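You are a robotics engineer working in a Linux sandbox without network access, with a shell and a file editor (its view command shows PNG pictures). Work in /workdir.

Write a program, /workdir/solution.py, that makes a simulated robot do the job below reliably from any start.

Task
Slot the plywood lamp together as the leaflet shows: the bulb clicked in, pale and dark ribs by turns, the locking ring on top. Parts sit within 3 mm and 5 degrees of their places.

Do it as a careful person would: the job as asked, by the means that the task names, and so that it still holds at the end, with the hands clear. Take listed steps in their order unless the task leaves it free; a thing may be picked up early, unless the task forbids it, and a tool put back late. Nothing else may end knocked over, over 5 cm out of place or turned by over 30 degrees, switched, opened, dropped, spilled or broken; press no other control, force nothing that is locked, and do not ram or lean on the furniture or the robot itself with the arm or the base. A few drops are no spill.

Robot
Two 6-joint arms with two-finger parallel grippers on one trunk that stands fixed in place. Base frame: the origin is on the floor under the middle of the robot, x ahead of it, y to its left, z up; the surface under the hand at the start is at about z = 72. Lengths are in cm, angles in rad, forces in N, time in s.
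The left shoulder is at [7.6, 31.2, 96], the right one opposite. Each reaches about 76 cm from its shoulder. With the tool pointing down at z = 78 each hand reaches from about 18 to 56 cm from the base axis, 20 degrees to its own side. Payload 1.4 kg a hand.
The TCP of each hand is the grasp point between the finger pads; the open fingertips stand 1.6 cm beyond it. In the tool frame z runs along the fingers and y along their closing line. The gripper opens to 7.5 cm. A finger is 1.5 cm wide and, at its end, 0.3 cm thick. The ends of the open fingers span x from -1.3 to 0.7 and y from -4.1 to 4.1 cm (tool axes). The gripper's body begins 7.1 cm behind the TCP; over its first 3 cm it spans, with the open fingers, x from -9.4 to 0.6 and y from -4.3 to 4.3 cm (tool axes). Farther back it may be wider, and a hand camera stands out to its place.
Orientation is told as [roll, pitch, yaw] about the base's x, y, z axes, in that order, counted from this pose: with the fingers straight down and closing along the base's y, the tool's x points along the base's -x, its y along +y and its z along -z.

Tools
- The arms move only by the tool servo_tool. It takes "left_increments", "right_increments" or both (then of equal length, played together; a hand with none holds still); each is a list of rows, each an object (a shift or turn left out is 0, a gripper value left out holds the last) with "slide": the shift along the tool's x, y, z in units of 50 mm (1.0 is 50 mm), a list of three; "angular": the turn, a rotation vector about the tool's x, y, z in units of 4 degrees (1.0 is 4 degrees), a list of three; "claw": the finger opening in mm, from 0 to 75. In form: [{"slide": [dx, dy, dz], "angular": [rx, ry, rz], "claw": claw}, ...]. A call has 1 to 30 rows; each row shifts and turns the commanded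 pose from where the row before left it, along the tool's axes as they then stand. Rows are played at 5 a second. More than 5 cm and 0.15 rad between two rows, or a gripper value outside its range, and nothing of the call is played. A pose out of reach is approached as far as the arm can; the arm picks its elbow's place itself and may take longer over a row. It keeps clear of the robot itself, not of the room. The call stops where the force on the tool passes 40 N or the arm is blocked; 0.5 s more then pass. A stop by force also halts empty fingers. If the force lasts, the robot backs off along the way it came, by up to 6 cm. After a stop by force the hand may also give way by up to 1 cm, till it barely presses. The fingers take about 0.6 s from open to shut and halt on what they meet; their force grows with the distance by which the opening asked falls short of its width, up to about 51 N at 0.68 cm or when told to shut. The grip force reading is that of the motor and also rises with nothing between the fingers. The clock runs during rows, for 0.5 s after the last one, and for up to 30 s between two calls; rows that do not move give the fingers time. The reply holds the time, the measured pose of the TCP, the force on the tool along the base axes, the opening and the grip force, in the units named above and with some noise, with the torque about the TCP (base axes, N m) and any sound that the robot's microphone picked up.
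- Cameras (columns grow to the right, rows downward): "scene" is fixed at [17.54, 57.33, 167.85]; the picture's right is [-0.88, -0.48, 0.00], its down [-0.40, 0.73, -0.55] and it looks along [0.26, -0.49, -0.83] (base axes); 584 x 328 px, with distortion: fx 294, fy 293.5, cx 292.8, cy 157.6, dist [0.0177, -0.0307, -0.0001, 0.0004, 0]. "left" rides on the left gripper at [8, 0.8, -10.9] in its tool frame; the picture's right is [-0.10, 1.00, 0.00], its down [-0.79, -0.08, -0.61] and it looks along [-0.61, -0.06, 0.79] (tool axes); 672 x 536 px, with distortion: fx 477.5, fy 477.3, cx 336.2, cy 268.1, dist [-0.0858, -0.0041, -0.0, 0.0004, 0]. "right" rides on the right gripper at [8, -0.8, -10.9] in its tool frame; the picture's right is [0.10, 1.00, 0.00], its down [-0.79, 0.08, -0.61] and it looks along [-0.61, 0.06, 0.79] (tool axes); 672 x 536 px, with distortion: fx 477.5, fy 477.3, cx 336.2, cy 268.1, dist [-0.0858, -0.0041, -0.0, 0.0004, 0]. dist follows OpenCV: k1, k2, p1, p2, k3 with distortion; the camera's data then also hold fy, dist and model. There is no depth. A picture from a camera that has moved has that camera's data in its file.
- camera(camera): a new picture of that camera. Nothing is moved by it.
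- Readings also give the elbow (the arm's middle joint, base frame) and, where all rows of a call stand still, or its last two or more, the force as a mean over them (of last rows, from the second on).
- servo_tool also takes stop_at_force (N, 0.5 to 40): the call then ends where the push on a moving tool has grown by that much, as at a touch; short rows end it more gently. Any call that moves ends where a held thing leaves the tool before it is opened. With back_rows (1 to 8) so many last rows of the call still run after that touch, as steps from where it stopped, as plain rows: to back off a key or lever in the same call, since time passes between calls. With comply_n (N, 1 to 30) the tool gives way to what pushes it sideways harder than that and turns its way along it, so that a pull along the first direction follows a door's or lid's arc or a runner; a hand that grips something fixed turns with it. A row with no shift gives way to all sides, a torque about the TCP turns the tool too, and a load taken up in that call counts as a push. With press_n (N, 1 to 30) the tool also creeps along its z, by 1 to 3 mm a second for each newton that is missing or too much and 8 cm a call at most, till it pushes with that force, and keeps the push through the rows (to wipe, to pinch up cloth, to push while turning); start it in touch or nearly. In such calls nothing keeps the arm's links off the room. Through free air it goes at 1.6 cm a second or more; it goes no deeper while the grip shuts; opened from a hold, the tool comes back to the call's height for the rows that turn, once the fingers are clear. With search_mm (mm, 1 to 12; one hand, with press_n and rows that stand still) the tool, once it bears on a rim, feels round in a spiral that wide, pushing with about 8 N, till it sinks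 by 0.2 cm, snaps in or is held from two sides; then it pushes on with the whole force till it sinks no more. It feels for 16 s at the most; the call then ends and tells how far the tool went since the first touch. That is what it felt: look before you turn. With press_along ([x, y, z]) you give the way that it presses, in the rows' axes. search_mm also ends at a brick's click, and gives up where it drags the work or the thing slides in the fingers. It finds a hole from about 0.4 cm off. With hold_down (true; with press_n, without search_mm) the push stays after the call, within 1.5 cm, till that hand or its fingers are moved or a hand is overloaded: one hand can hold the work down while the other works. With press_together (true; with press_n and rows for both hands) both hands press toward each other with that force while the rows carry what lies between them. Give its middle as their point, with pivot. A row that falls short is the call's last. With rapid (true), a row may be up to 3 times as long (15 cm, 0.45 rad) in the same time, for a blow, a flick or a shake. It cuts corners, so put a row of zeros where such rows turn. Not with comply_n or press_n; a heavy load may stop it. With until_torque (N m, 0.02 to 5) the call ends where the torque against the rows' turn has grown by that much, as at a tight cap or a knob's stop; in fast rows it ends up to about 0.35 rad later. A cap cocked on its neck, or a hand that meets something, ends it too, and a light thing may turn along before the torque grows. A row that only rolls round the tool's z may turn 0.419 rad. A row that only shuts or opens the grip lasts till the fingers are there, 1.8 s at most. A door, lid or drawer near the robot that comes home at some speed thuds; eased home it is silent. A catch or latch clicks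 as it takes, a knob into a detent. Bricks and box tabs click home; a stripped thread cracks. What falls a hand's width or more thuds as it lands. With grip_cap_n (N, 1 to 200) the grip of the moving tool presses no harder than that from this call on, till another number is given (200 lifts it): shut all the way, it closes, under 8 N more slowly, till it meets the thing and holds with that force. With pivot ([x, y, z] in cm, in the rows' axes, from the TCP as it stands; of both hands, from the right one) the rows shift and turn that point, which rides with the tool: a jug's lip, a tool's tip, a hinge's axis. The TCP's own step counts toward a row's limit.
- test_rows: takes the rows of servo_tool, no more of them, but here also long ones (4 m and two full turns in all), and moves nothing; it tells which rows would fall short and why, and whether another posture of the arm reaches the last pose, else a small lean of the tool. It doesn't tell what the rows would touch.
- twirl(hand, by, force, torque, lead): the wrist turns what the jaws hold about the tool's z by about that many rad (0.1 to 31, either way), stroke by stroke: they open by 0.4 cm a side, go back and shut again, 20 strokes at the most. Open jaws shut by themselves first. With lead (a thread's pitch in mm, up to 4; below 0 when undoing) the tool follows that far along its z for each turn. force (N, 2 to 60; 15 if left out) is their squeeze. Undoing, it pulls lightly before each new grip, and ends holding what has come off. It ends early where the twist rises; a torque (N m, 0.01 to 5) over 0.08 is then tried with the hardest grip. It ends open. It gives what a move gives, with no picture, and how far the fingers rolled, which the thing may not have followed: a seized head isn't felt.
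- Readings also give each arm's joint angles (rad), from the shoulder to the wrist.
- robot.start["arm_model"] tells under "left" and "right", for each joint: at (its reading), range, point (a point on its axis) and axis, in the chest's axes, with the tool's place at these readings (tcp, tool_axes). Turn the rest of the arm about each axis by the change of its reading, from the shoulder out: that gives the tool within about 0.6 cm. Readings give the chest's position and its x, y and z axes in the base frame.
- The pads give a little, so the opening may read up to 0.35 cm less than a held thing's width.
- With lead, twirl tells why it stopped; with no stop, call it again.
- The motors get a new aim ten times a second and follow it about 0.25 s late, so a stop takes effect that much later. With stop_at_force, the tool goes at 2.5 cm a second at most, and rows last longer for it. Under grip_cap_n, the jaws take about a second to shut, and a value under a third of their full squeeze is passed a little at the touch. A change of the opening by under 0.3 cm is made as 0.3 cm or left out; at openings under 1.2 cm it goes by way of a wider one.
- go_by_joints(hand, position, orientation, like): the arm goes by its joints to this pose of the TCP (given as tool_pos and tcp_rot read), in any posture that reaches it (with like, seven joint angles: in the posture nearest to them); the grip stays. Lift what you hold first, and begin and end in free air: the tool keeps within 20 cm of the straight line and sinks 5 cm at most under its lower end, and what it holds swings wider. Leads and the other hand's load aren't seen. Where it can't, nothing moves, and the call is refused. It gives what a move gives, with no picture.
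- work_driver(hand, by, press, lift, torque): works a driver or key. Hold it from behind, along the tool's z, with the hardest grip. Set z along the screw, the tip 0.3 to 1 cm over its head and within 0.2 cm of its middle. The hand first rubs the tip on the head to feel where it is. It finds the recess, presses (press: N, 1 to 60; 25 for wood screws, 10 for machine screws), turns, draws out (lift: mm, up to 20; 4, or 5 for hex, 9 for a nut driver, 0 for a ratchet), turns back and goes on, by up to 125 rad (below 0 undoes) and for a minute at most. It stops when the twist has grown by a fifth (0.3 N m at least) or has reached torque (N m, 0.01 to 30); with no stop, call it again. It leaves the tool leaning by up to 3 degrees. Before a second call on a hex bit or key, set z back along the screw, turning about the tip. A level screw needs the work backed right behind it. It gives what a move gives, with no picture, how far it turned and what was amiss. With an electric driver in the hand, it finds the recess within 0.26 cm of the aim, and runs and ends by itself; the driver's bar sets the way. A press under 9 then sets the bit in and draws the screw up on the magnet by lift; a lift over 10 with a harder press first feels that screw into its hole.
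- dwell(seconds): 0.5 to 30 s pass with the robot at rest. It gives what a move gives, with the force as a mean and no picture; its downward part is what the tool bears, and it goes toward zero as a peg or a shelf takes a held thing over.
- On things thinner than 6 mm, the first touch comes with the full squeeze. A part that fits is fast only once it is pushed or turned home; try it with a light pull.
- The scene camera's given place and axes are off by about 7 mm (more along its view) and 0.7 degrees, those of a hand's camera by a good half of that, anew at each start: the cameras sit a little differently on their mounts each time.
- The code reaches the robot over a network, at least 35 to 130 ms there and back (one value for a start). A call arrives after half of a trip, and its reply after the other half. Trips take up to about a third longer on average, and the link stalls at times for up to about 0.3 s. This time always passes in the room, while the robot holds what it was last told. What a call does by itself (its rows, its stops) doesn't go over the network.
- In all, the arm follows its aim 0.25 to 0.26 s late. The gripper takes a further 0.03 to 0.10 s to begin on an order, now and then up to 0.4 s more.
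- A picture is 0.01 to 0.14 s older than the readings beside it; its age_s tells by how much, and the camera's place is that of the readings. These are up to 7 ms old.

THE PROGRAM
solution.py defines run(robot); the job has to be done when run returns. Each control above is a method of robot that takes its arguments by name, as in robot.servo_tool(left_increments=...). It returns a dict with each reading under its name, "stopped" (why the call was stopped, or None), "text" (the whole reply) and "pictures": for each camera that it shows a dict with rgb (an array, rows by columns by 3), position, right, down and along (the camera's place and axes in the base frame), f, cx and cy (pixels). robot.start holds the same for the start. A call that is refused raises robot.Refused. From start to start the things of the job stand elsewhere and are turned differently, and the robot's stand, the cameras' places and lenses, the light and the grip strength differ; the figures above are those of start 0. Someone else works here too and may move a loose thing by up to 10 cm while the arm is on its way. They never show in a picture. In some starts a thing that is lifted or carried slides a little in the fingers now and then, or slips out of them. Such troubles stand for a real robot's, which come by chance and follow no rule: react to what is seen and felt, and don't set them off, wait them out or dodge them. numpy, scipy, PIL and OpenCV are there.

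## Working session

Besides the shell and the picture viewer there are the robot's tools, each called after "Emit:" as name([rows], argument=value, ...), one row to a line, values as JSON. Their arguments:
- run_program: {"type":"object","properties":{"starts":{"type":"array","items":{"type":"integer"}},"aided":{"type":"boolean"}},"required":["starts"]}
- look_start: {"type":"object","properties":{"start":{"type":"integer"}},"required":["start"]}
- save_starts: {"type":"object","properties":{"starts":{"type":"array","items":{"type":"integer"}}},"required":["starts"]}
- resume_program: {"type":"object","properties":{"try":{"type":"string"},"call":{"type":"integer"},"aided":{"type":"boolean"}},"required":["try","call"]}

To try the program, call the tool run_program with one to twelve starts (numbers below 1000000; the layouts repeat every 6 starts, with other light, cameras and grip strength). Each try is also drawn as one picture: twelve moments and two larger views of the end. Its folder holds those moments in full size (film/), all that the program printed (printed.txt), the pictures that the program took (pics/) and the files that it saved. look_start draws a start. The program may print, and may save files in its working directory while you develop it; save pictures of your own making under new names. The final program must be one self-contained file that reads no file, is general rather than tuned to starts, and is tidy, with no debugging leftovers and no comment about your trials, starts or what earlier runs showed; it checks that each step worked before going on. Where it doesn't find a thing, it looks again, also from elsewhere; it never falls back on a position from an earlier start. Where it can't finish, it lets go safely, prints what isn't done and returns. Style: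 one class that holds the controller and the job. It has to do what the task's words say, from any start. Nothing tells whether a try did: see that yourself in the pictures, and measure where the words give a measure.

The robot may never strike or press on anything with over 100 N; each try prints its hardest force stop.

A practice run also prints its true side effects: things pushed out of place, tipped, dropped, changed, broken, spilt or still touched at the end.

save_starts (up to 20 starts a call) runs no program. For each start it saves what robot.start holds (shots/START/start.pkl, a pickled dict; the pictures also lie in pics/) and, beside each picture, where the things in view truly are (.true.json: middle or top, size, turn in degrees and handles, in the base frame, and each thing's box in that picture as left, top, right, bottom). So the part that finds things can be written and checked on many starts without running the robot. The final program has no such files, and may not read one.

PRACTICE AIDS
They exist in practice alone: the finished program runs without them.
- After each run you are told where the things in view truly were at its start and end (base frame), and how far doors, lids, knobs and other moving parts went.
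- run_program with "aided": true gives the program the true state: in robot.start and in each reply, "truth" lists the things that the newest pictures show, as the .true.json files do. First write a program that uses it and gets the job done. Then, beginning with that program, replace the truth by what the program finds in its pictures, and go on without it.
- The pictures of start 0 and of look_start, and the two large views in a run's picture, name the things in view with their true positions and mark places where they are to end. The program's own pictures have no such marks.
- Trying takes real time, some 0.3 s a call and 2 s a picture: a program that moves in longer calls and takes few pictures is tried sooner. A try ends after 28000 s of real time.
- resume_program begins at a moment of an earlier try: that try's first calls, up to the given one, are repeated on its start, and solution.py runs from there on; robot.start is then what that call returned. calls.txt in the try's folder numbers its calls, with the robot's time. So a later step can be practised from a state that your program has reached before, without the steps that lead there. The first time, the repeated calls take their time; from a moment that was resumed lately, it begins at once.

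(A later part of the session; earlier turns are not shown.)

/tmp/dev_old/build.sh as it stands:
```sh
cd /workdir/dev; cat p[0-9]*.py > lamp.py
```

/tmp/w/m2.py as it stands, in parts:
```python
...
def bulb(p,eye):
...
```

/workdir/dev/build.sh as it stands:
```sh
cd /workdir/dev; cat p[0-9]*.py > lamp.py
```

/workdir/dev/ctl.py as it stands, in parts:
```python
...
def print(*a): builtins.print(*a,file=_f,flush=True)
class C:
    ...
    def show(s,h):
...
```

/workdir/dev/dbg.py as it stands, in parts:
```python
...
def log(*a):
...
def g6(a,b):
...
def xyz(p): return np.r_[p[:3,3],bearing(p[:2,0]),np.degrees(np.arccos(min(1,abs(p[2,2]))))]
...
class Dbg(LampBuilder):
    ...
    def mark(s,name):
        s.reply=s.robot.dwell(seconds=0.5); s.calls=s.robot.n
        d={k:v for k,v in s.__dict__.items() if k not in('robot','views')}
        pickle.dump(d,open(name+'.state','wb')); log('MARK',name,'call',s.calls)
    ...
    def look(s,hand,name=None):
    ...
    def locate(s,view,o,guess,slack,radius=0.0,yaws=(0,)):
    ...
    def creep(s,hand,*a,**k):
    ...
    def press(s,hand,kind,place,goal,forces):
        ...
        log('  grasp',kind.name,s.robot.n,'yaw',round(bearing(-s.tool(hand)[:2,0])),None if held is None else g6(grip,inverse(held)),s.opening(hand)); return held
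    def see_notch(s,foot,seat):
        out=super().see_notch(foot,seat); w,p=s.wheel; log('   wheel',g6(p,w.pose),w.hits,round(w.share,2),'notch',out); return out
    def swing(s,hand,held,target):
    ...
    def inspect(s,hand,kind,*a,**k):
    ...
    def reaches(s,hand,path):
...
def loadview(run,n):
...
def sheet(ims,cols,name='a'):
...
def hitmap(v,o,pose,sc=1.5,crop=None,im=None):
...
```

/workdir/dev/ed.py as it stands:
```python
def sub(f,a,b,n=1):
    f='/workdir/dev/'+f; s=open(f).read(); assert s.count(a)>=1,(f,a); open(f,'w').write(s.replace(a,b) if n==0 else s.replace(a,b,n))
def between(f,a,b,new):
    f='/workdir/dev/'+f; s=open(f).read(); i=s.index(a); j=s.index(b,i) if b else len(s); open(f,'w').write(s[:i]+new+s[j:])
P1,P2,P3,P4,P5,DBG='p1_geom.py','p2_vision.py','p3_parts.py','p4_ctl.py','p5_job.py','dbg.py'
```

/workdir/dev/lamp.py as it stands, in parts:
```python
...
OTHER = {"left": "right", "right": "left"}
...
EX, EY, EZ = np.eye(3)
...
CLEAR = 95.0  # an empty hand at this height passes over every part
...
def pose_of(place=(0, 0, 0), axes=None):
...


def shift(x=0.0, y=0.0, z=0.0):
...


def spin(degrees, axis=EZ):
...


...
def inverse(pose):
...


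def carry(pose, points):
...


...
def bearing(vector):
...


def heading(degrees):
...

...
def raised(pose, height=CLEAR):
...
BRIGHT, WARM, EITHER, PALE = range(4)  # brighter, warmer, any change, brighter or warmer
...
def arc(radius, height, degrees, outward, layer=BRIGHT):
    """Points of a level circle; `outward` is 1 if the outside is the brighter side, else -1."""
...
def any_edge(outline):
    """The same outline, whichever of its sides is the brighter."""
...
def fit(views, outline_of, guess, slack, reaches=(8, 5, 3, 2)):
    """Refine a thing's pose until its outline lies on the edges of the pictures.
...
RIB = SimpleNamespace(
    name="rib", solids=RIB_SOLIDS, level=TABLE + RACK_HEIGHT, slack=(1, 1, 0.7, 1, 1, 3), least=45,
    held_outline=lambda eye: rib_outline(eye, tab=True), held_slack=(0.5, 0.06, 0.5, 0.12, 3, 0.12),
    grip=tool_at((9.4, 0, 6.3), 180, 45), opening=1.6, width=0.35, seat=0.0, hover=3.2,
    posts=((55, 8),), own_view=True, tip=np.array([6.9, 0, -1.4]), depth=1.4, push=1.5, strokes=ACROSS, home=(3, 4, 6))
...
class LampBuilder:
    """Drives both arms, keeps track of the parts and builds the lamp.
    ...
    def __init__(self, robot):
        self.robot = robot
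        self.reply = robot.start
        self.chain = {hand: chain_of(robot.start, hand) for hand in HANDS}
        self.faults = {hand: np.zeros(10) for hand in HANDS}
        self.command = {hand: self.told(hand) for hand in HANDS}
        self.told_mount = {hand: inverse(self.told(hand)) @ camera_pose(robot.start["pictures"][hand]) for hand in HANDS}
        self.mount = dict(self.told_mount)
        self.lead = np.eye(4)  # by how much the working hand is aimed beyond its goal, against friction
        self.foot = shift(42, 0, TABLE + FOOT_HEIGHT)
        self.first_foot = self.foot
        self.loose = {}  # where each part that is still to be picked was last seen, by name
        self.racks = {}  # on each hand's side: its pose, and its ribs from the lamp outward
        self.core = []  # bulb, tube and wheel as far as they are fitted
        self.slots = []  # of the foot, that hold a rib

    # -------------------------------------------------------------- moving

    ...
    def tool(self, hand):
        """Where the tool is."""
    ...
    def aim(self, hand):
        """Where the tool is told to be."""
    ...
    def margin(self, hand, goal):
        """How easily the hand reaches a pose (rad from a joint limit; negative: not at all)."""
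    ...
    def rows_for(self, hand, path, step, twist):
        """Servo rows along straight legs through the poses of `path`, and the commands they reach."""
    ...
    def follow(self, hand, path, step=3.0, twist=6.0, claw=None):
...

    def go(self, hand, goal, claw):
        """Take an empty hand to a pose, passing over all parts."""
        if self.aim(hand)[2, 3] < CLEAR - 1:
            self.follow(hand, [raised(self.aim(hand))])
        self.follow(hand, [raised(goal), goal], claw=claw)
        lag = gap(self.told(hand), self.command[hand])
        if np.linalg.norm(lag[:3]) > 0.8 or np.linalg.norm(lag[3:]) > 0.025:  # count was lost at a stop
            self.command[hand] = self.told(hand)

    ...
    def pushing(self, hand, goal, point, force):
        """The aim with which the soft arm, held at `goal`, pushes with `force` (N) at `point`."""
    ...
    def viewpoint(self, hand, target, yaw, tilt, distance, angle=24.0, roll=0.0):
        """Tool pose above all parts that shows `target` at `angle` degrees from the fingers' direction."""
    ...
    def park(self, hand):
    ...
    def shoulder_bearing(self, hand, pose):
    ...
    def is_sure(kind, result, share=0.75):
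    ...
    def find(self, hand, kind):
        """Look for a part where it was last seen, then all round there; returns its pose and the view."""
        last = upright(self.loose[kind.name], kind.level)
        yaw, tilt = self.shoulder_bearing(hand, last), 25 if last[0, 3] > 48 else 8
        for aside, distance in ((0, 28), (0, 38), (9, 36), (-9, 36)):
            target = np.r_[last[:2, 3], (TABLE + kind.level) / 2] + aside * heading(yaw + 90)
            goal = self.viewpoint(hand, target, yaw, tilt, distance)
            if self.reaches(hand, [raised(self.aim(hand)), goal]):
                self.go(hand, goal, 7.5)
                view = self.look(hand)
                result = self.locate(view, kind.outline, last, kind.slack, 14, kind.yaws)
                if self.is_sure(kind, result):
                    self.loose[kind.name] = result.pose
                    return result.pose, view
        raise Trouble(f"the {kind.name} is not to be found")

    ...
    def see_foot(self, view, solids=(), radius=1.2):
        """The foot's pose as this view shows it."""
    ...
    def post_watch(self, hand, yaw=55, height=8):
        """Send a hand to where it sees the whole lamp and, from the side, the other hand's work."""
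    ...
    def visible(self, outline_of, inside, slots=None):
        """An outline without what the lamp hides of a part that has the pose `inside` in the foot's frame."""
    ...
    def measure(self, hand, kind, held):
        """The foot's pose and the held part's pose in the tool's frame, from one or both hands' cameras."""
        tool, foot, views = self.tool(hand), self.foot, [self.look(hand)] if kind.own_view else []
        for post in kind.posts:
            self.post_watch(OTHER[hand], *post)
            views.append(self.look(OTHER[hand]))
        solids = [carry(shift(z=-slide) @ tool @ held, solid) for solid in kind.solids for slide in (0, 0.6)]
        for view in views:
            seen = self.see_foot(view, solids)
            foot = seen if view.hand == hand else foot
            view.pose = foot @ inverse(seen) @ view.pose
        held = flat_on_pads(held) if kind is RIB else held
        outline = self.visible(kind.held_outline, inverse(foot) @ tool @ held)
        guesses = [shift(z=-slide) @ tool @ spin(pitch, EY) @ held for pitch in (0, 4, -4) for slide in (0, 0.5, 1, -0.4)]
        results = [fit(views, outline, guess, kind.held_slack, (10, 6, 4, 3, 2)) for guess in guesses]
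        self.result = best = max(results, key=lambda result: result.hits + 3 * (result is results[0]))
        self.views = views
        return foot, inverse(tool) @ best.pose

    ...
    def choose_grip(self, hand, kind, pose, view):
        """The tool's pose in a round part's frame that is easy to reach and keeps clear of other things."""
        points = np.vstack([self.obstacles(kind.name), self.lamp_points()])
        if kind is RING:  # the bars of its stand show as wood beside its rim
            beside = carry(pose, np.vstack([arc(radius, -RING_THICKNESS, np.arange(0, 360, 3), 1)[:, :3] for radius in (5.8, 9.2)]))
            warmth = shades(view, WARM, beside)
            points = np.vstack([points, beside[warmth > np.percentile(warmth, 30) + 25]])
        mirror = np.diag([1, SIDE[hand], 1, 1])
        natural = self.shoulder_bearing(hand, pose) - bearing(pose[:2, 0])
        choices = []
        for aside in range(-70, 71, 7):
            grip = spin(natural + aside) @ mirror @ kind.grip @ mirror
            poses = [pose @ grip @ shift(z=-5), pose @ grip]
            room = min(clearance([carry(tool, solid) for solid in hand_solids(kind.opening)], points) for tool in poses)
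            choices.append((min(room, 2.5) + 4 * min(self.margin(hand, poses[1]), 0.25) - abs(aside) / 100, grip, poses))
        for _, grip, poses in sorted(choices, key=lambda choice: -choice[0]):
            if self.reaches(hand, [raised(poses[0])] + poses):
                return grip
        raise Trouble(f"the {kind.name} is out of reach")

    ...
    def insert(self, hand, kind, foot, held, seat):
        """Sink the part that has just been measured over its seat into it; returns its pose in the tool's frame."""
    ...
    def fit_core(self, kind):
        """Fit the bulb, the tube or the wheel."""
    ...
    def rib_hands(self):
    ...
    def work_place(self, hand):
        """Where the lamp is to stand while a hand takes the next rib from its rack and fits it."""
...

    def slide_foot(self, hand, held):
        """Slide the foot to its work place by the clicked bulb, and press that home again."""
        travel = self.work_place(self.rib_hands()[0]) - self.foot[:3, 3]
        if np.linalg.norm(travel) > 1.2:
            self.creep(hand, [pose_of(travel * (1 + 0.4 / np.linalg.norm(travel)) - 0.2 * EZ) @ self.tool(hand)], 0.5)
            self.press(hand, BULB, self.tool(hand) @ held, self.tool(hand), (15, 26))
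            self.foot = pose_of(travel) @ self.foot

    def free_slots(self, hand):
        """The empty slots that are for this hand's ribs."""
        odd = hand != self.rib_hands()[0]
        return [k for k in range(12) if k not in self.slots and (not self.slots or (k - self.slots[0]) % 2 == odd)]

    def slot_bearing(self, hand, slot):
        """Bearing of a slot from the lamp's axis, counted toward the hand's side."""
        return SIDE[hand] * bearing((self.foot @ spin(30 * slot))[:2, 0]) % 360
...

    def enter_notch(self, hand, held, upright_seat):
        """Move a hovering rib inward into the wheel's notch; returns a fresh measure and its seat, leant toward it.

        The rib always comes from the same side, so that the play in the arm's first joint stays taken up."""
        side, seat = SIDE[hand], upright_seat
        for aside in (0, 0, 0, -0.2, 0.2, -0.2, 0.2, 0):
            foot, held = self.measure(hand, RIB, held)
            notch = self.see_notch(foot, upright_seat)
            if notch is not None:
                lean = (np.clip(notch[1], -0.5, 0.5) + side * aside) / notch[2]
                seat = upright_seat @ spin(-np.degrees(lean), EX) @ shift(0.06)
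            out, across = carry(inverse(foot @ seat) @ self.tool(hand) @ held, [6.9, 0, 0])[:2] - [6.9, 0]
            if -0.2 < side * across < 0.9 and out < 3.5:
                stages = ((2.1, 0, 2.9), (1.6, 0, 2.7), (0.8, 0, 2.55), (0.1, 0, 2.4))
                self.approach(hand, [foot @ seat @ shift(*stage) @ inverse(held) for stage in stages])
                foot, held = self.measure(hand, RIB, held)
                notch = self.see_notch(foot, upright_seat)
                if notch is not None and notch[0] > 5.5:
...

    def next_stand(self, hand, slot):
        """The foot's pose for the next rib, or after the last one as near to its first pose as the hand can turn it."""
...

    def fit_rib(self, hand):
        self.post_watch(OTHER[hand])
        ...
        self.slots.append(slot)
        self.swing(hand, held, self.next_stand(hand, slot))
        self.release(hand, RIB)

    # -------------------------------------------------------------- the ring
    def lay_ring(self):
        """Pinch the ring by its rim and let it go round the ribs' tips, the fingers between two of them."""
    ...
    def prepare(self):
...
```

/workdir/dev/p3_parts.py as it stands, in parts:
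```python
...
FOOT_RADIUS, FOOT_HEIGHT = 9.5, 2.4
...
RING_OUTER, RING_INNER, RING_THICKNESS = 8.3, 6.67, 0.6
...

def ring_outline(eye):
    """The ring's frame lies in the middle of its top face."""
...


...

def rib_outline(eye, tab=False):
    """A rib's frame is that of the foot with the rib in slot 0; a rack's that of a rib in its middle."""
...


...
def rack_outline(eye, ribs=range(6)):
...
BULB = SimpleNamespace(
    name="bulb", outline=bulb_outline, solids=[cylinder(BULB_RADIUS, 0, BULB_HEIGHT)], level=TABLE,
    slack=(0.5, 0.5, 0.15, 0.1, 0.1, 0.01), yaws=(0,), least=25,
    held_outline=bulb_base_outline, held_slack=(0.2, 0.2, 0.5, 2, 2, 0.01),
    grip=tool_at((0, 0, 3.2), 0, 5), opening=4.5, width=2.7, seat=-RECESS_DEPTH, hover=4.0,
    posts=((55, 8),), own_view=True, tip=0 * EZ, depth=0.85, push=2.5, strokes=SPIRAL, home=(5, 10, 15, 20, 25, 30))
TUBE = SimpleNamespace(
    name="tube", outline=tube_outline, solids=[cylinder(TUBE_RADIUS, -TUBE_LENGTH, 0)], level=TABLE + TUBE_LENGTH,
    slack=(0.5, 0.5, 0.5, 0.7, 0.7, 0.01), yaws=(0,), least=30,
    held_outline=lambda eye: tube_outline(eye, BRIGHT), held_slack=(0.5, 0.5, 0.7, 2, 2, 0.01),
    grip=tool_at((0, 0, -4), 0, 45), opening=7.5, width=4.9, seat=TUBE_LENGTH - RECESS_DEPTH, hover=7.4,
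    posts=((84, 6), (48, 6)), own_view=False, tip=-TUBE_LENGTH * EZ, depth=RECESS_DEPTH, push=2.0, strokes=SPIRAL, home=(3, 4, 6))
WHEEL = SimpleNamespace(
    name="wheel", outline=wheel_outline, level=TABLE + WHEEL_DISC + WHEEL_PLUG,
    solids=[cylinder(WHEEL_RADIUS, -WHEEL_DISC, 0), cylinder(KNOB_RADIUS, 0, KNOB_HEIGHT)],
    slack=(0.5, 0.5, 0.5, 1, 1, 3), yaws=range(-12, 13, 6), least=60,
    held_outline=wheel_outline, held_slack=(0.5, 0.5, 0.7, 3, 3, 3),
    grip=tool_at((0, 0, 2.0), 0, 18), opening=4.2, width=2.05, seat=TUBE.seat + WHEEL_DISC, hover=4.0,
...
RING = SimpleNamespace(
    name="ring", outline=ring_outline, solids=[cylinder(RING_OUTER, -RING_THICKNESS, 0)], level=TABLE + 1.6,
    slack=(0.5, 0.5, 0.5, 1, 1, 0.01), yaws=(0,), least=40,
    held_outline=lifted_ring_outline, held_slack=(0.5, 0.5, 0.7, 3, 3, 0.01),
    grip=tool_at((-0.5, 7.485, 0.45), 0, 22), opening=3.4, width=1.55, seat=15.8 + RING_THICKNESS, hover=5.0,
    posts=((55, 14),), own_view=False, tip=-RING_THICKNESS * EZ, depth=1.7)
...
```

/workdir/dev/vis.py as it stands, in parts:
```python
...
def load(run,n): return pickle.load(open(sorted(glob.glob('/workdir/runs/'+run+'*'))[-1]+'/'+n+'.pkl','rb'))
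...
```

```bash
cd /workdir/dev && python3 - <<'E'
from ed import *
between(P3,'def ring_outline','def rib_outline','''def ring_outline(eye, lifted=False):
    """The ring's frame lies in the middle of its top face; lifted, it has anything behind it."""
    angles = np.arange(0, 360, 3.0)
    nearness = np.array([heading(angle) @ eye for angle in angles])
    near, far = angles[nearness > RING_OUTER + 4], angles[nearness < RING_INNER - 8]
    top = np.vstack([arc(RING_OUTER, 0, angles[nearness < RING_OUTER], -1, WARM), arc(RING_OUTER, 0, near, -1),
                     arc(RING_INNER, 0, angles[nearness > RING_INNER], 1, WARM), arc(RING_INNER, 0, far, 1)])
    lower = [arc(RING_OUTER, -RING_THICKNESS, near, 1), arc(RING_INNER, -RING_THICKNESS, far, 1)]
    return any_edge(np.vstack([top] + lower)) if lifted else top


''')
sub(P3,"held_outline=lifted_ring_outline,","held_outline=lambda eye: ring_outline(eye, lifted=True),")
sub(P3,"slack=(0.5, 0.5, 0.5, 1, 1, 0.01), yaws=(0,), least=40,","slack=(0.5, 0.5, 0.5, 1, 1, 0.01), yaws=(0,), least=45,")
sub(P3,"yaws=range(-12, 13, 6), least=60","yaws=range(-12, 13, 6), least=45")
sub(P4,'''    def go(self, hand, goal, claw):
        """Take an empty hand to a pose, passing over all parts."""
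        if self.aim(hand)[2, 3] < CLEAR - 1:
            self.follow(hand, [raised(self.aim(hand))])
        self.follow(hand, [raised(goal), goal], claw=claw)
''','''    def above(self, hand, pose):
        """A pose lifted clear of all parts, the fingers tilted outward as far as the wrist needs it."""
        poses = [raised(pose) @ spin(-tilt, EY) for tilt in (0, 6, 12, 18)]
        return next((pose for pose in poses if self.margin(hand, pose) > 0.05), poses[0])

    def route(self, hand, goal):
        return [self.above(hand, self.aim(hand)), self.above(hand, goal), goal]

    def go(self, hand, goal, claw):
        """Take an empty hand to a pose, passing over all parts."""
        route = self.route(hand, goal)
        if self.aim(hand)[2, 3] < CLEAR - 1:
            self.follow(hand, route[:1])
        self.follow(hand, route[1:], claw=claw)
''')
sub(P4,"        self.slots = []  # of the foot, that hold a rib\n","        self.slots = []  # of the foot, that hold a rib\n        self.watched = None  # the last view of a held part from the other hand\n")
sub(P5,"self.reaches(hand, [raised(self.aim(hand)), goal])","self.reaches(hand, self.route(hand, goal))")
sub(P5,"self.reaches(hand, [raised(poses[0])] + poses)","self.reaches(hand, self.route(hand, poses[0]) + poses[1:])")
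sub(P5,"        self.views = views\n","        self.watched = views[-1]\n")
between(P5,"    def slide_foot","    def free_slots",'''    def slide_foot(self, hand, held):
        """Slide the foot to its work place by the clicked bulb, and press that home again."""
        start = self.tool(hand)
        goal = pose_of(self.work_place(self.rib_hands()[0]) - self.foot[:3, 3]) @ start
        for force in (3, 4.5, 6, 7.5):
            travel = np.r_[(goal - self.tool(hand))[:2, 3], 0]
            if np.linalg.norm(travel) < 0.9:
                break
            push, base = force * heading(bearing(travel)) - EZ, (self.tool(hand) @ held)[:3, 3]
            self.creep(hand, [self.pushing(hand, pose, base + FOOT_HEIGHT * EZ, push) for pose in (goal @ inverse(goal) @ pose_of(-travel) @ goal, goal)], 0.5)
        if force > 3:
            self.press(hand, BULB, self.tool(hand) @ held, self.tool(hand), (15, 26))
            self.foot = shift(*(self.tool(hand) - start)[:2, 3]) @ self.foot

''')
sub(P5,"(goal @ inverse(goal) @ pose_of(-travel) @ goal, goal)","(pose_of(-travel) @ goal, goal)")
between(P5,"    def see_notch","    def enter_notch",'''    def see_wheel(self, view, foot, seat):
        """The wheel's pose in a rib's seat, x toward that rib's notch; None if it does not show."""
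        level = seat @ shift(z=WHEEL.seat)
        wheel = fit([view], self.visible(wheel_outline, level), foot @ level, (0.3, 0.3, 0.2, 1, 1, 3), (14, 8, 5, 3, 2))
        self.wheel = wheel, foot @ seat
        return inverse(foot @ seat) @ wheel.pose if self.is_sure(WHEEL, wheel, 0.6) else None

    def see_notch(self, foot, seat):
        wheel = self.see_wheel(self.watched, foot, seat)
        return None if wheel is None else carry(wheel, [5.9, 0, 0])

''')
sub(P5,"    def fit_rib(self, hand):",'''    def untwist(self, hand, seat):
        """Lean the held rib until the wheel, which every swing twists, stands true over the foot."""
        for _ in range(3):
            view = self.look(OTHER[hand])
            wheel = self.see_wheel(view, self.see_foot(view), seat)
            if wheel is None or abs(bearing(wheel[:2, 0])) < 1.3:
                return
            place = self.foot @ seat
            self.follow(hand, [place @ spin(0.45 * bearing(wheel[:2, 0]), EX) @ inverse(place) @ self.aim(hand)], 0.2, 0.6)

    def fit_rib(self, hand):''')
sub(P5,"        self.swing(hand, held, self.next_stand(hand, slot))\n","        self.swing(hand, held, self.next_stand(hand, slot))\n        self.untwist(hand, spin(30 * slot))\n")
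sub(DBG,'''    def see_notch(s,foot,seat):
        out=super().see_notch(foot,seat); w,p=s.wheel; log('   wheel',g6(p,w.pose),w.hits,round(w.share,2),'notch',out); return out''','''    def see_wheel(s,view,foot,seat):
        out=super().see_wheel(view,foot,seat); w,p=s.wheel; log('   wheel',view.n,g6(p,w.pose),w.hits,round(w.share,2),'' if out is not None else 'NONE'); return out
    def slide_foot(s,hand,held):
        v=s.verbose; s.verbose=True; log('  slide to',s.work_place(s.rib_hands()[0])); super().slide_foot(hand,held); s.verbose=v''')
sub(DBG,"if k not in('robot','views')","if k not in('robot','watched')")
E
cat > full_dev.py <<'E'
import sys; sys.path.insert(0,'/workdir/dev')
from dbg import *
def run(robot):
    c=Dbg(robot); c.verbose=False; t=time.time()
    c.prepare(); log({k:xyz(p) for k,p in c.loose.items()},[(xyz(r.pose),r.paleness) for r in c.racks.values()],time.time()-t); c.mark('prep')
    for kind in (BULB,TUBE,WHEEL):
        log('=====',kind.name); c.fit_core(kind); log(xyz(c.foot),time.time()-t); c.mark(kind.name)
    for h in c.rib_hands():
        while c.racks[h].ribs:
            log('===== rib',len(c.slots),time.time()-t); c.fit_rib(h); c.mark('rib%d'%len(c.slots))
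    c.verbose=True
    log('===== ring'); h=c.lay_ring(); c.park(h); c.inspect(OTHER[h],RING,shift(z=RING.seat)); c.mark('ring')
    c.park(OTHER[h]); c.post_watch(h,55,14); c.inspect(h,RING,shift(z=RING.seat)); c.park(h)
E
sh build.sh; cp full_dev.py ../solution.py; cd ..; cat > /tmp/a.py <<E
import sys; sys.path.insert(0,'/workdir/dev')
from dbg import *
c=LampBuilder.__new__(LampBuilder); c.__dict__.update(pickle.load(open('/workdir/runs/023_start2/rib12.state','rb')))
pose=c.loose['ring']
for n in (665,668,672):
    v=loadview('023_start2',n)
    r=c.locate(v,ring_outline,pose,RING.slack,1.5); pose=r.pose; print(n,xyz(pose),r.hits,r.seen,r.share,xyz(v.tool))
c=LampBuilder.__new__(LampBuilder); c.__dict__.update(pickle.load(open('/workdir/runs/023_start3/bulb.state','rb')))
print(xyz(c.aim('right')),c.margin('right',raised(c.aim('right'))),xyz(c.above('right',c.aim('right'))))
last=c.loose['tube']; goal=c.viewpoint('right',np.r_[last[:2,3],80],c.shoulder_bearing('right',last),25,28)
print(c.rows_for('right',c.route('right',goal),12,30)[0] is not None, c.work_place('left'))
E
python3 /tmp/a.py
```

```text
665 [38.57 22.72 73.29  0.    0.56] 195 212 0.9198113207547169 [ 28.56  23.17  95.09 167.02   8.17]
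668 [38.5  22.43 73.37  0.    0.39] 101 118 0.8559322033898306 [45.74 25.94 78.85 97.58 21.48]
672 [38.43 22.2  73.38  0.    0.34] 65 79 0.8227848101265823 [45.96 23.84 73.81 97.33 22.1 ]
[  41.4    -4.17   80.87 -132.22    2.99] -1.0 [  41.4    -4.17   95.   -132.63    9.89]
True [44.  -3.  74.4]
```

Emit:
run_program(starts=[3,4,5,6], aided=true)

```text
start 3: the program crashed; ended at 1007 s after 734 calls; force stops 0; side effects: sl collar is still touched; picture: runs/024_start3/film.png
truly, at the start (base frame, cm): lamp foot middle [39.6, -4.5, 73.2], turned -92.0 degrees; diffuser tube middle [56.6, -9.0, 80.0], turned -60.0 degrees; notched wheel middle [37.9, -30.1, 73.7], turned -91.0 degrees; pale rib middle [53.7, 33.8, 81.9], turned 175.0 degrees; pale rib middle [53.5, 30.3, 81.9], turned 175.0 degrees; pale rib middle [53.2, 26.7, 81.9], turned 175.0 degrees; pale rib middle [52.9, 23.1, 81.9], turned 175.0 degrees; pale rib middle [52.6, 19.5, 81.9], turned 175.0 degrees; pale rib middle [52.3, 15.9, 81.9], turned 175.0 degrees; dark rib middle [49.7, -20.3, 81.9], turned -175.0 degrees; dark rib middle [50.0, -23.9, 81.9], turned -175.0 degrees; dark rib middle [50.3, -27.5, 81.9], turned -175.0 degrees; dark rib middle [50.7, -31.1, 81.9], turned -175.0 degrees; dark rib middle [51.0, -34.7, 81.9], turned -175.0 degrees; dark rib middle [51.4, -38.2, 81.9], turned -175.0 degrees; locking ring middle [38.2, 24.6, 73.3], turned -91.0 degrees
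truly, at the end (base frame, cm): lamp foot middle [41.3, -5.7, 73.2], turned -95.0 degrees; diffuser tube middle [41.3, -5.7, 81.0], turned -35.0 degrees; notched wheel middle [41.3, -5.7, 89.9], turned -65.0 degrees; pale rib middle [42.0, 2.0, 82.4], turned 85.0 degrees; pale rib middle [48.3, -2.4, 82.4], turned 25.0 degrees; pale rib middle [47.6, -10.1, 82.4], turned -35.0 degrees; pale rib middle [40.7, -13.4, 82.4], turned -95.0 degrees; pale rib middle [34.3, -9.0, 82.4], turned -155.0 degrees; pale rib middle [35.0, -1.3, 82.4], turned 145.0 degrees; dark rib middle [33.6, -5.0, 82.4], turned 175.0 degrees; dark rib middle [38.1, 1.3, 82.4], turned 115.0 degrees; dark rib middle [45.8, 0.6, 82.4], turned 55.0 degrees; dark rib middle [49.0, -6.4, 82.4], turned -5.0 degrees; dark rib middle [44.6, -12.7, 82.4], turned -65.0 degrees; dark rib middle [36.9, -12.0, 82.4], turned -125.0 degrees; locking ring middle [38.1, 24.5, 73.3], turned -91.0 degrees
Traceback (most recent call last):
  File "solution.py", line 12, in run
    log('===== ring'); h=c.lay_ring(); c.park(h); c.inspect(OTHER[h],RING,shift(z=RING.seat)); c.mark('ring')
                         ~~~~~~~~~~^^
  File "/workdir/dev/lamp.py", line 1295, in lay_ring
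    seat = self.bring(hand, RING, held, shift(z=RING.seat) @ spin(15 - bearing(pinch)))
  File "/workdir/dev/lamp.py", line 1110, in bring
    self.follow(hand, [raised(self.aim(hand), hover[2, 3]), hover], 2.0)
    ~~~~~~~~~~~^^^^^^^^^^^^^^^^^^^^^^^^^^^^^^^^^^^^^^^^^^^^^^^^^^^^^^^^^
  File "/workdir/dev/lamp.py", line 745, in follow
    raise Trouble(f"the {hand} hand was kept from its goal")
RuntimeError: the left hand was kept from its goal

start 4: the program crashed; ended at 699 s after 500 calls; force stops 0; side effects: none; picture: runs/024_start4/film.png
truly, at the start (base frame, cm): lamp foot middle [43.3, -3.1, 73.2], turned -104.0 degrees; diffuser tube middle [61.4, -14.8, 80.0], turned -124.0 degrees; notched wheel middle [35.2, -29.4, 73.7], turned -87.0 degrees; pale rib middle [52.7, 33.1, 81.9], turned -171.0 degrees; pale rib middle [53.3, 29.6, 81.9], turned -171.0 degrees; pale rib middle [53.8, 26.0, 81.9], turned -171.0 degrees; pale rib middle [54.4, 22.5, 81.9], turned -171.0 degrees; pale rib middle [55.0, 18.9, 81.9], turned -171.0 degrees; pale rib middle [55.6, 15.4, 81.9], turned -171.0 degrees; dark rib middle [50.1, -24.8, 81.9], turned -177.0 degrees; dark rib middle [50.3, -28.4, 81.9], turned -177.0 degrees; dark rib middle [50.5, -32.0, 81.9], turned -177.0 degrees; dark rib middle [50.6, -35.6, 81.9], turned -177.0 degrees; dark rib middle [50.8, -39.1, 81.9], turned -177.0 degrees; dark rib middle [51.0, -42.7, 81.9], turned -177.0 degrees; locking ring middle [35.8, 20.5, 73.3], turned -83.0 degrees
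truly, at the end (base frame, cm): lamp foot middle [44.9, -0.1, 73.2], turned 1.0 degrees; diffuser tube middle [44.9, -0.1, 81.0], turned 28.0 degrees; notched wheel middle [44.9, 0.0, 89.9], turned 61.0 degrees; pale rib middle [37.2, -0.2, 82.4], turned -179.0 degrees; pale rib middle [40.9, 6.6, 82.4], turned 120.0 degrees; pale rib middle [48.7, 6.7, 82.5], turned 60.0 degrees; pale rib middle [52.6, 0.1, 82.5], turned 0.0 degrees; pale rib middle [48.9, -6.7, 82.4], turned -60.0 degrees; pale rib middle [41.1, -6.8, 82.4], turned -119.0 degrees; dark rib middle [45.0, -7.8, 82.4], turned -90.0 degrees; dark rib middle [50.1, -28.8, 82.0], turned -177.0 degrees; dark rib middle [50.3, -32.0, 81.9], turned -177.0 degrees; dark rib middle [50.5, -35.6, 81.9], turned -177.0 degrees; dark rib middle [50.7, -39.2, 81.9], turned -177.0 degrees; dark rib middle [51.0, -42.8, 81.9], turned -177.0 degrees; locking ring middle [35.8, 20.5, 73.3], turned -83.0 degrees
Traceback (most recent call last):
  File "solution.py", line 10, in run
    log('===== rib',len(c.slots),time.time()-t); c.fit_rib(h); c.mark('rib%d'%len(c.slots))
                                                 ~~~~~~~~~^^^
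  File "/workdir/dev/lamp.py", line 1281, in fit_rib
    held = self.take_rib(hand)
  File "/workdir/dev/lamp.py", line 1192, in take_rib
    raise Trouble("a rib cannot be taken from its rack")
RuntimeError: a rib cannot be taken from its rack

start 5: the program ran to its end; ended at 1006 s after 712 calls; force stops 0; side effects: none; picture: runs/024_start5/film.png
truly, at the start (base frame, cm): lamp foot middle [41.2, -2.1, 73.2], turned -101.0 degrees; diffuser tube middle [59.6, -2.8, 80.0], turned -73.0 degrees; notched wheel middle [38.5, -34.1, 73.7], turned -84.0 degrees; pale rib middle [54.3, 34.9, 81.9], turned -179.0 degrees; pale rib middle [54.4, 31.3, 81.9], turned -179.0 degrees; pale rib middle [54.5, 27.7, 81.9], turned -179.0 degrees; pale rib middle [54.6, 24.1, 81.9], turned -179.0 degrees; pale rib middle [54.7, 20.5, 81.9], turned -179.0 degrees; pale rib middle [54.8, 16.9, 81.9], turned -179.0 degrees; dark rib middle [50.0, -24.3, 81.9], turned -180.0 degrees; dark rib middle [50.0, -27.9, 81.9], turned -180.0 degrees; dark rib middle [50.1, -31.5, 81.9], turned -180.0 degrees; dark rib middle [50.1, -35.1, 81.9], turned -180.0 degrees; dark rib middle [50.1, -38.7, 81.9], turned -180.0 degrees; dark rib middle [50.1, -42.3, 81.9], turned -180.0 degrees; locking ring middle [39.9, 22.3, 73.3], turned -78.0 degrees
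truly, at the end (base frame, cm): lamp foot middle [42.9, -2.7, 73.2], turned -104.0 degrees; diffuser tube middle [43.0, -2.7, 81.0], turned -59.0 degrees; notched wheel middle [43.0, -2.8, 89.9], turned -46.0 degrees; pale rib middle [44.9, 4.7, 82.5], turned 75.0 degrees; pale rib middle [50.4, -0.7, 82.5], turned 15.0 degrees; pale rib middle [48.4, -8.2, 82.5], turned -44.0 degrees; pale rib middle [41.0, -10.2, 82.5], turned -104.0 degrees; pale rib middle [35.5, -4.8, 82.4], turned -164.0 degrees; pale rib middle [37.5, 2.7, 82.5], turned 135.0 degrees; dark rib middle [35.5, -0.8, 82.4], turned 165.0 degrees; dark rib middle [40.9, 4.7, 82.5], turned 105.0 degrees; dark rib middle [48.4, 2.7, 82.5], turned 45.0 degrees; dark rib middle [50.4, -4.7, 82.5], turned -14.0 degrees; dark rib middle [44.9, -10.2, 82.5], turned -74.0 degrees; dark rib middle [37.5, -8.3, 82.5], turned -134.0 degrees; locking ring middle [43.0, -2.7, 90.5], turned -46.0 degrees

start 6: the program crashed; ended at 677 s after 484 calls; force stops 0; side effects: none; picture: runs/024_start6/film.png
truly, at the start (base frame, cm): lamp foot middle [43.8, -4.6, 73.2], turned -92.0 degrees; diffuser tube middle [62.9, -6.5, 80.0], turned -101.0 degrees; notched wheel middle [36.1, -30.0, 73.7], turned -76.0 degrees; pale rib middle [56.8, 34.2, 81.9], turned 167.0 degrees; pale rib middle [56.0, 30.7, 81.9], turned 167.0 degrees; pale rib middle [55.1, 27.2, 81.9], turned 167.0 degrees; pale rib middle [54.3, 23.7, 81.9], turned 167.0 degrees; pale rib middle [53.5, 20.2, 81.9], turned 167.0 degrees; pale rib middle [52.7, 16.7, 81.9], turned 167.0 degrees; dark rib middle [51.6, -22.4, 81.9], turned -172.0 degrees; dark rib middle [52.1, -25.9, 81.9], turned -172.0 degrees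; dark rib middle [52.7, -29.5, 81.9], turned -172.0 degrees; dark rib middle [53.2, -33.1, 81.9], turned -172.0 degrees; dark rib middle [53.7, -36.6, 81.9], turned -172.0 degrees; dark rib middle [54.2, -40.2, 81.9], turned -172.0 degrees; locking ring middle [34.5, 20.8, 73.3], turned -83.0 degrees
truly, at the end (base frame, cm): lamp foot middle [44.4, -7.5, 73.2], turned -1.0 degrees; diffuser tube middle [44.4, -7.5, 81.0], turned -5.0 degrees; notched wheel middle [44.4, -7.5, 89.9], turned 59.0 degrees; pale rib middle [36.7, -7.3, 82.4], turned 178.0 degrees; pale rib middle [40.7, -0.7, 82.4], turned 118.0 degrees; pale rib middle [48.4, -0.9, 82.4], turned 59.0 degrees; pale rib middle [52.1, -7.6, 82.4], turned -1.0 degrees; pale rib middle [48.1, -14.2, 82.4], turned -61.0 degrees; pale rib middle [40.4, -14.1, 82.4], turned -121.0 degrees; dark rib middle [44.2, -15.2, 82.4], turned -92.0 degrees; dark rib middle [52.1, -26.3, 82.0], turned -171.0 degrees; dark rib middle [52.6, -29.5, 81.9], turned -171.0 degrees; dark rib middle [53.1, -33.1, 81.9], turned -171.0 degrees; dark rib middle [53.7, -36.6, 81.9], turned -171.0 degrees; dark rib middle [54.2, -40.2, 81.9], turned -171.0 degrees; locking ring middle [34.5, 20.8, 73.3], turned -83.0 degrees
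Traceback (most recent call last):
  File "solution.py", line 10, in run
    log('===== rib',len(c.slots),time.time()-t); c.fit_rib(h); c.mark('rib%d'%len(c.slots))
                                                 ~~~~~~~~~^^^
  File "/workdir/dev/lamp.py", line 1281, in fit_rib
    held = self.take_rib(hand)
  File "/workdir/dev/lamp.py", line 1192, in take_rib
    raise Trouble("a rib cannot be taken from its rack")
RuntimeError: a rib cannot be taken from its rack
```

View /workdir/runs/024_start5/film.png

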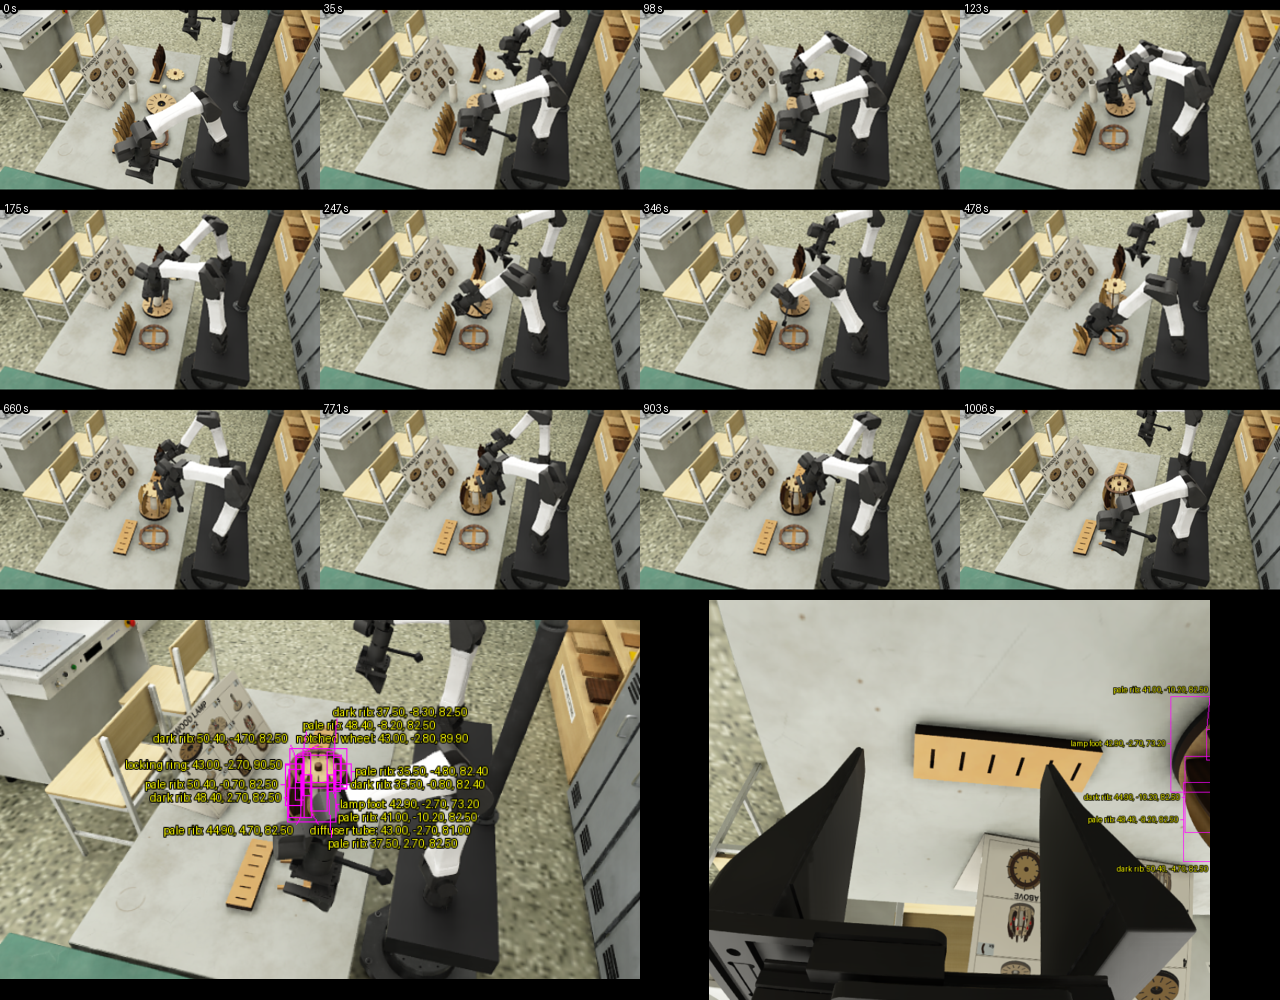

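```bash
cd /workdir; sed -n '/===== ring/,$p' runs/024_start5/log.txt | cut -c1-190; echo; sed -n '/===== ring/,$p' runs/024_start3/log.txt | tail -8 | cut -c1-190; echo;  sed -n '/===== rib 7/,$p' runs/024_start4/log.txt | cut -c1-190; sed -n '/===== rib 7/,$p' runs/024_start6/log.txt | cut -c1-190
```

```text
===== ring
  677  r at [ 32.48 -12.84  94.83] lag [-0.14  0.18 -0.17 -0.05  0.23 -0.11] F [0.0, -0.3, -1.2] w 1.64  
  678  r at [ 29.89 -41.65  96.8 ] lag [-0.11  0.35 -0.21  0.41 -0.35  0.18] F [-2.7, 1.8, -1.7] w 7.49  
  680  l at [29.54 23.49 95.03] lag [ 0.01 -0.04  0.03 -0.1  -0.46 -0.36] F [-3.4, -0.2, -1.8] w 7.49  
   locate ring_outline 681 r 14 [-0.26  0.5  -0.3   0.84  0.1   0.  ] 193 0.9
  683  l at [45.97 27.55 78.93] lag [-0.01  0.28  0.48  0.2  -0.37 -0.1 ] F [0.3, 0.7, 1.2] w 3.39  
   locate ring_outline 684 r 1.0 [-0.11 -0.3  -0.05  0.01  0.2   0.  ] 116 0.84
  685  l at [46.21 26.51 76.57] lag [ 0.    0.38  0.52 -0.12 -0.51  0.  ] F [1.0, 0.1, -0.4] w 3.39  
  686  l at [46.29 25.78 74.4 ] lag [-0.1   0.52  0.28 -0.08 -0.16 -0.01] F [-6.0, -0.5, 0.7] w 3.39  
  687  l at [46.61 25.29 73.79] lag [-0.    0.48  0.4  -0.12 -0.44 -0.1 ] F [-0.1, 1.2, 0.1] w 3.39  
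   locate ring_outline 688 r 1.0 [ 0.01 -0.16  0.07 -0.07 -0.18 -0.  ] 70 0.77
  689  l at [46.52 25.44 73.81] lag [-0.04  0.31  0.01 -0.03  0.23  0.03] F [0.2, 0.0, -0.4] w 3.39  
  690  l at [46.42 25.32 73.67] lag [-0.16  0.49 -0.13 -0.08  0.39 -0.04] F [1.4, 0.3, -1.2] w 3.39  
  691 grip l at [46.45 25.31 73.67] lag [-0.13  0.48 -0.13 -0.1   0.15 -0.06] F [0.9, 0.1, 0.7] w 1.56  
  grasp ring 691 yaw -69 [ 0.24 -0.02  0.05  0.   -0.1   0.1 ] 1.56
  692  l at [46.05  3.83 96.29] lag [-0.1   0.42  0.17  0.08 -0.19 -0.22] F [-1.0, 2.1, -1.5] w 1.56  
  693  r at [ 31.92 -17.55 104.23] lag [ 0.16 -0.21  0.09 -0.02  0.2  -0.19] F [0.3, -0.2, 0.0] w 7.49  
   locate <lambda> 694 r 1.2 [ 0.18  0.28 -0.14  0.06  0.04  0.74] 94 0.76
   measure ring 694 [-0.24  0.24  0.32 -0.32  0.16 -0.  ] 258 0.98 in foot [  0.02   0.68  21.88  -0.36  -0.01 -10.49] ('TRUE', [42.5, -2.2, 95.9], -47.0, 0)
  695  l at [46.21  3.75 95.46] lag [-0.28  0.4   0.23  0.14  0.1  -0.15] F [-0.9, 1.5, -1.1] w 1.56  
  696  l at [46.66  3.33 94.44] lag [-0.1   0.39  0.24  0.08 -0.21  0.12] F [0.4, 0.1, 0.1] w 1.56  
  697  l at [46.47  3.32 93.45] lag [-0.14  0.37  0.05  0.27  0.    0.2 ] F [-0.7, 0.7, 0.0] w 1.56  
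   locate <lambda> 698 r 1.2 [-0.01 -0.01 -0.13  0.02  0.06 -0.  ] 94 0.76
   measure ring 698 [ 0.34  0.15 -0.02  0.1   0.04 -0.  ] 272 0.99 in foot [  0.02  -0.02  18.99   0.32   0.03 -10.88] ('TRUE', [43.0, -2.7, 93.0], -46.0, 0)
  699  l at [46.21  3.74 92.53] lag [-0.18  0.37 -0.52  0.88  0.88 -0.  ] F [1.5, -1.3, -0.3] w 1.56  
  700  l at [46.38  3.42 92.53] lag [-0.17  0.43 -0.45  0.77  0.49 -0.18] F [-3.3, 2.3, -2.0] w 1.56  
  701  l at [46.56  3.38 92.54] lag [ 0.    0.45  0.23  0.46 -0.15 -0.21] F [-0.7, 0.4, 0.1] w 1.56  
  702  l at [46.46  3.37 91.41] lag [ 0.01  0.46  0.12  0.39 -0.19 -0.01] F [-0.3, 0.1, 0.5] w 1.56  
   locate <lambda> 703 r 1.2 [-0.   -0.   -0.12  0.    0.05 -0.01] 92 0.75
   measure ring 703 [-0.03  0.01 -0.03  0.04 -0.05 -0.  ] 215 0.93 in foot [  0.05  -0.06  16.93  -0.33  -0.17 -10.09] ('TRUE', [43.0, -2.7, 90.9], -46.0, 0)
  704 grip l at [46.49  3.34 91.43] lag [ 0.04  0.43  0.14  0.48 -0.25 -0.02] F [-0.3, 0.5, 0.4] w 2.26  
  705  l at [46.35  3.55 96.11] lag [-0.14  0.2  -0.32  0.19  0.01 -0.05] F [-2.6, 2.0, -1.3] w 2.26  
  706  l at [29.97 42.18 97.1 ] lag [-0.03  0.19  0.1   0.37 -0.17  0.08] F [-0.4, -1.4, -1.6] w 7.49  
   locate <lambda> 707 r 1.2 [ 0.01  0.01 -0.14  0.08  0.   -0.  ] 96 0.78
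   locate outline 707 r 0.0 [ 0.05  0.    0.12 -0.    0.06  0.  ] 169 0.98
  inspect ring 707 [ 0.05  0.02  0.12 -0.02  0.06 -0.  ]
MARK ring call 708
  709  r at [ 29.81 -41.76  96.92] lag [-0.19  0.22 -0.08  0.51 -0.17  0.49] F [-1.0, 0.7, -0.8] w 7.49  
  710  l at [ 31.71  11.24 103.89] lag [-0.14  0.18  0.05  0.28  0.23  0.48] F [-0.3, 1.2, -0.1] w 7.49  
   locate <lambda> 711 r 1.2 [-0.12 -0.21 -0.24  0.07  0.51 -0.68] 94 0.83
   locate outline 711 r 0.0 [-0.05  0.05  0.05  0.14 -0.51 -0.  ] 162 0.97
  inspect ring 711 [-0.06  0.04  0.05  0.27 -0.45  0.  ]
  712  l at [29.88 41.98 97.05] lag [-0.12 -0.03  0.06 -0.2   0.1  -0.03] F [-3.6, -2.2, -2.0] w 7.49  

  729  l at [46.82 26.26 74.5 ] lag [-0.15  0.09  0.22  0.    0.19  0.12] F [-1.2, -0.2, 1.2] w 3.37  
  730  l at [47.17 25.81 73.79] lag [ 0.01 -0.01  0.33 -0.05 -0.37  0.02] F [-1.0, 0.1, 0.6] w 3.37  
   locate ring_outline 731 r 1.0 [ 0.   -0.16  0.05 -0.06 -0.08 -0.  ] 75 0.8
  732  l at [47.09 25.72 73.78] lag [ 0.04 -0.02  0.02 -0.03 -0.33 -0.12] F [1.0, 0.5, -0.2] w 3.37  
  733  l at [46.98 25.7  73.81] lag [-0.03 -0.07  0.06 -0.07 -0.18 -0.03] F [3.0, 0.9, -1.1] w 3.37  
  734 grip l at [46.97 25.74 73.79] lag [-0.04 -0.03  0.04 -0.07 -0.18  0.09] F [0.7, 0.1, 0.0] w 1.56  
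  grasp ring 734 yaw -79 [ 0.   -0.08 -0.02  0.08 -0.01 -0.25] 1.56
  UNREACHABLE left [ 47.92  -1.67  96.27 126.71  22.01]

===== rib 7 923.2464270591736
   locate outline 479 r 1.5 [-0.33  0.03 -0.2  -0.59 -0.28  0.78] 227 0.72
   locate outline 481 r 1.0 [-0.2   0.18  0.2   0.14  0.76 -0.26] 114 0.53
  grasp rib 482 yaw 0 None 1.57
   locate outline 485 r 12 [-0.02  0.1  -0.22 -0.56 -0.21  0.08] 228 0.75
   locate outline 487 r 1.0 [-0.19  0.16  0.22  0.1   0.66 -0.25] 119 0.55
  grasp rib 488 yaw 0 None 1.58
   locate outline 491 r 12 [ 0.09  0.02 -0.26 -0.6  -0.32  0.02] 250 0.79
   locate outline 493 r 1.0 [-0.27  0.28  0.26  0.14  0.68 -0.15] 121 0.56
  grasp rib 494 yaw 0 None 1.57
   locate outline 497 r 12 [-0.08 -0.01 -0.21 -0.48 -0.24 -0.01] 232 0.76
   locate outline 499 r 1.0 [-0.2   0.23  0.21 -0.07  0.79 -0.19] 120 0.56
  grasp rib 500 yaw 0 None 1.64
===== rib 7 918.0422449111938
   locate outline 463 r 1.5 [-0.22  0.24 -0.17 -0.59 -0.24  0.67] 223 0.72
   locate outline 465 r 1.0 [ 0.02  0.06 -0.12  0.05  0.39 -0.29] 139 0.58
  grasp rib 466 yaw 10 None 1.58
   locate outline 469 r 12 [ 0.03 -0.07 -0.21 -0.59 -0.27 -0.1 ] 226 0.72
   locate outline 471 r 1.0 [-0.03  0.26 -0.08  0.07  0.39 -0.07] 142 0.59
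  grasp rib 472 yaw 10 None 1.63
   locate outline 475 r 12 [-0.03 -0.17 -0.14 -0.58 -0.32 -0.11] 233 0.74
   locate outline 477 r 1.0 [-0.04  0.4  -0.21  0.01  0.58  0.02] 141 0.59
  grasp rib 478 yaw 9 None 1.63
   locate outline 481 r 12 [ 0.03  0.06 -0.2  -0.59 -0.26  0.02] 224 0.69
   locate outline 483 r 1.0 [-0.02  0.23 -0.11  0.08  0.4  -0.1 ] 143 0.6
  grasp rib 484 yaw 10 None 1.56
```

```bash
cd /workdir && cat > /tmp/a.py <<E
import sys,glob; sys.path.insert(0,'/workdir/dev')
from dbg import *
ims=[]
for run,ns in (('024_start4',(479,481)),('024_start6',(463,465))):
    c=LampBuilder.__new__(LampBuilder); c.__dict__.update(pickle.load(open('/workdir/runs/'+run+'/rib7.state','rb')))
    rack=c.racks['right']; pose=rack.pose
    o=lambda eye: rack_outline(eye,rack.ribs)
    for n in ns:
        v=loadview(run,n); r=c.locate(v,o,pose,RIB.slack,1.5); pose=r.pose; print(n,xyz(pose),r.hits,r.share)
        ims.append(cv2.rotate(hitmap(v,o,pose,1),cv2.ROTATE_180))
    last=None
    for f in sorted(glob.glob('/workdir/runs/'+run+'/v0*.pkl')):
        n=int(f[-8:-4])
        if ns[0]-50<n<=ns[0]:
            p=pickle.load(open(f,'rb')); t=[(x['centre'],x['tilt']) for x in p['truth'] if x['name']=='dark rib' and -30<x['centre'][1]<-25 and x['centre'][0]>48]
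            print('  ',n,p['hand'],p['tool'][:3,3],t)
sheet(ims,2)
E
python3 /tmp/a.py
```

```text
479 [ 55.7  -36.43  73.86 179.83   0.66] 227 0.7183544303797469
481 [ 55.47 -36.25  74.05 179.58   0.65] 114 0.5302325581395348
   436 right [ 30.37 -26.41  94.97] [([50.3, -28.4, 81.9], 0)]
   438 right [ 43.32 -26.96  83.84] [([50.3, -28.4, 81.9], 0)]
   442 right [ 46.31 -27.13  80.51] [([50.3, -28.4, 82.0], 0)]
   448 right [32.8  -5.12 83.81] [([50.1, -28.8, 82.0], 2)]
   449 left [33.26 13.41 98.16] [([50.1, -28.8, 82.0], 2)]
   454 right [34.98 -4.62 83.69] [([50.1, -28.8, 82.0], 2)]
   455 left [33.26 13.4  98.16] [([50.1, -28.8, 82.0], 2)]
   465 right [35.05 -4.36 81.21] [([50.1, -28.8, 82.0], 2)]
   466 left [33.26 13.4  98.16] [([50.1, -28.8, 82.0], 2)]
   471 right [ 43.89 -11.23  80.91] [([50.1, -28.8, 82.0], 2)]
   472 left [33.26 13.4  98.16] [([50.1, -28.8, 82.0], 2)]
   479 right [ 30.64 -29.99  95.05] [([50.1, -28.8, 82.0], 2)]
463 [  60.23  -30.13   73.88 -171.11    0.64] 223 0.7170418006430869
465 [  60.22  -30.08   73.75 -171.4     0.56] 140 0.5857740585774058
   420 right [ 34.35 -24.23  95.05] [([52.1, -25.9, 81.9], 0), ([52.7, -29.5, 81.9], 0)]
   422 right [ 46.27 -23.17  83.79] [([52.1, -25.9, 81.9], 0), ([52.7, -29.5, 81.9], 0)]
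   426 right [ 49.7  -22.5   80.14] [([52.1, -25.9, 81.9], 0), ([52.7, -29.5, 81.9], 0)]
   432 right [34.53 -7.36 83.96] [([52.1, -26.3, 82.0], 2), ([52.6, -29.5, 81.9], 0)]
   433 left [34.22 12.79 97.81] [([52.1, -26.3, 82.0], 2), ([52.6, -29.5, 81.9], 0)]
   438 right [36.94 -6.33 83.44] [([52.1, -26.3, 82.0], 2), ([52.6, -29.5, 81.9], 0)]
   439 left [34.22 12.79 97.81] [([52.1, -26.3, 82.0], 2), ([52.6, -29.5, 81.9], 0)]
   449 right [36.98 -6.23 80.87] [([52.1, -26.3, 82.0], 2), ([52.6, -29.5, 81.9], 0)]
   450 left [34.22 12.79 97.81] [([52.1, -26.3, 82.0], 2), ([52.6, -29.5, 81.9], 0)]
   455 right [ 43.74 -16.44  80.85] [([52.1, -26.3, 82.0], 2), ([52.6, -29.5, 81.9], 0)]
   456 left [34.22 12.79 97.81] [([52.1, -26.3, 82.0], 2), ([52.6, -29.5, 81.9], 0)]
   463 right [ 35.13 -27.8   95.07] [([52.1, -26.3, 82.0], 2), ([52.6, -29.5, 81.9], 0)]
```

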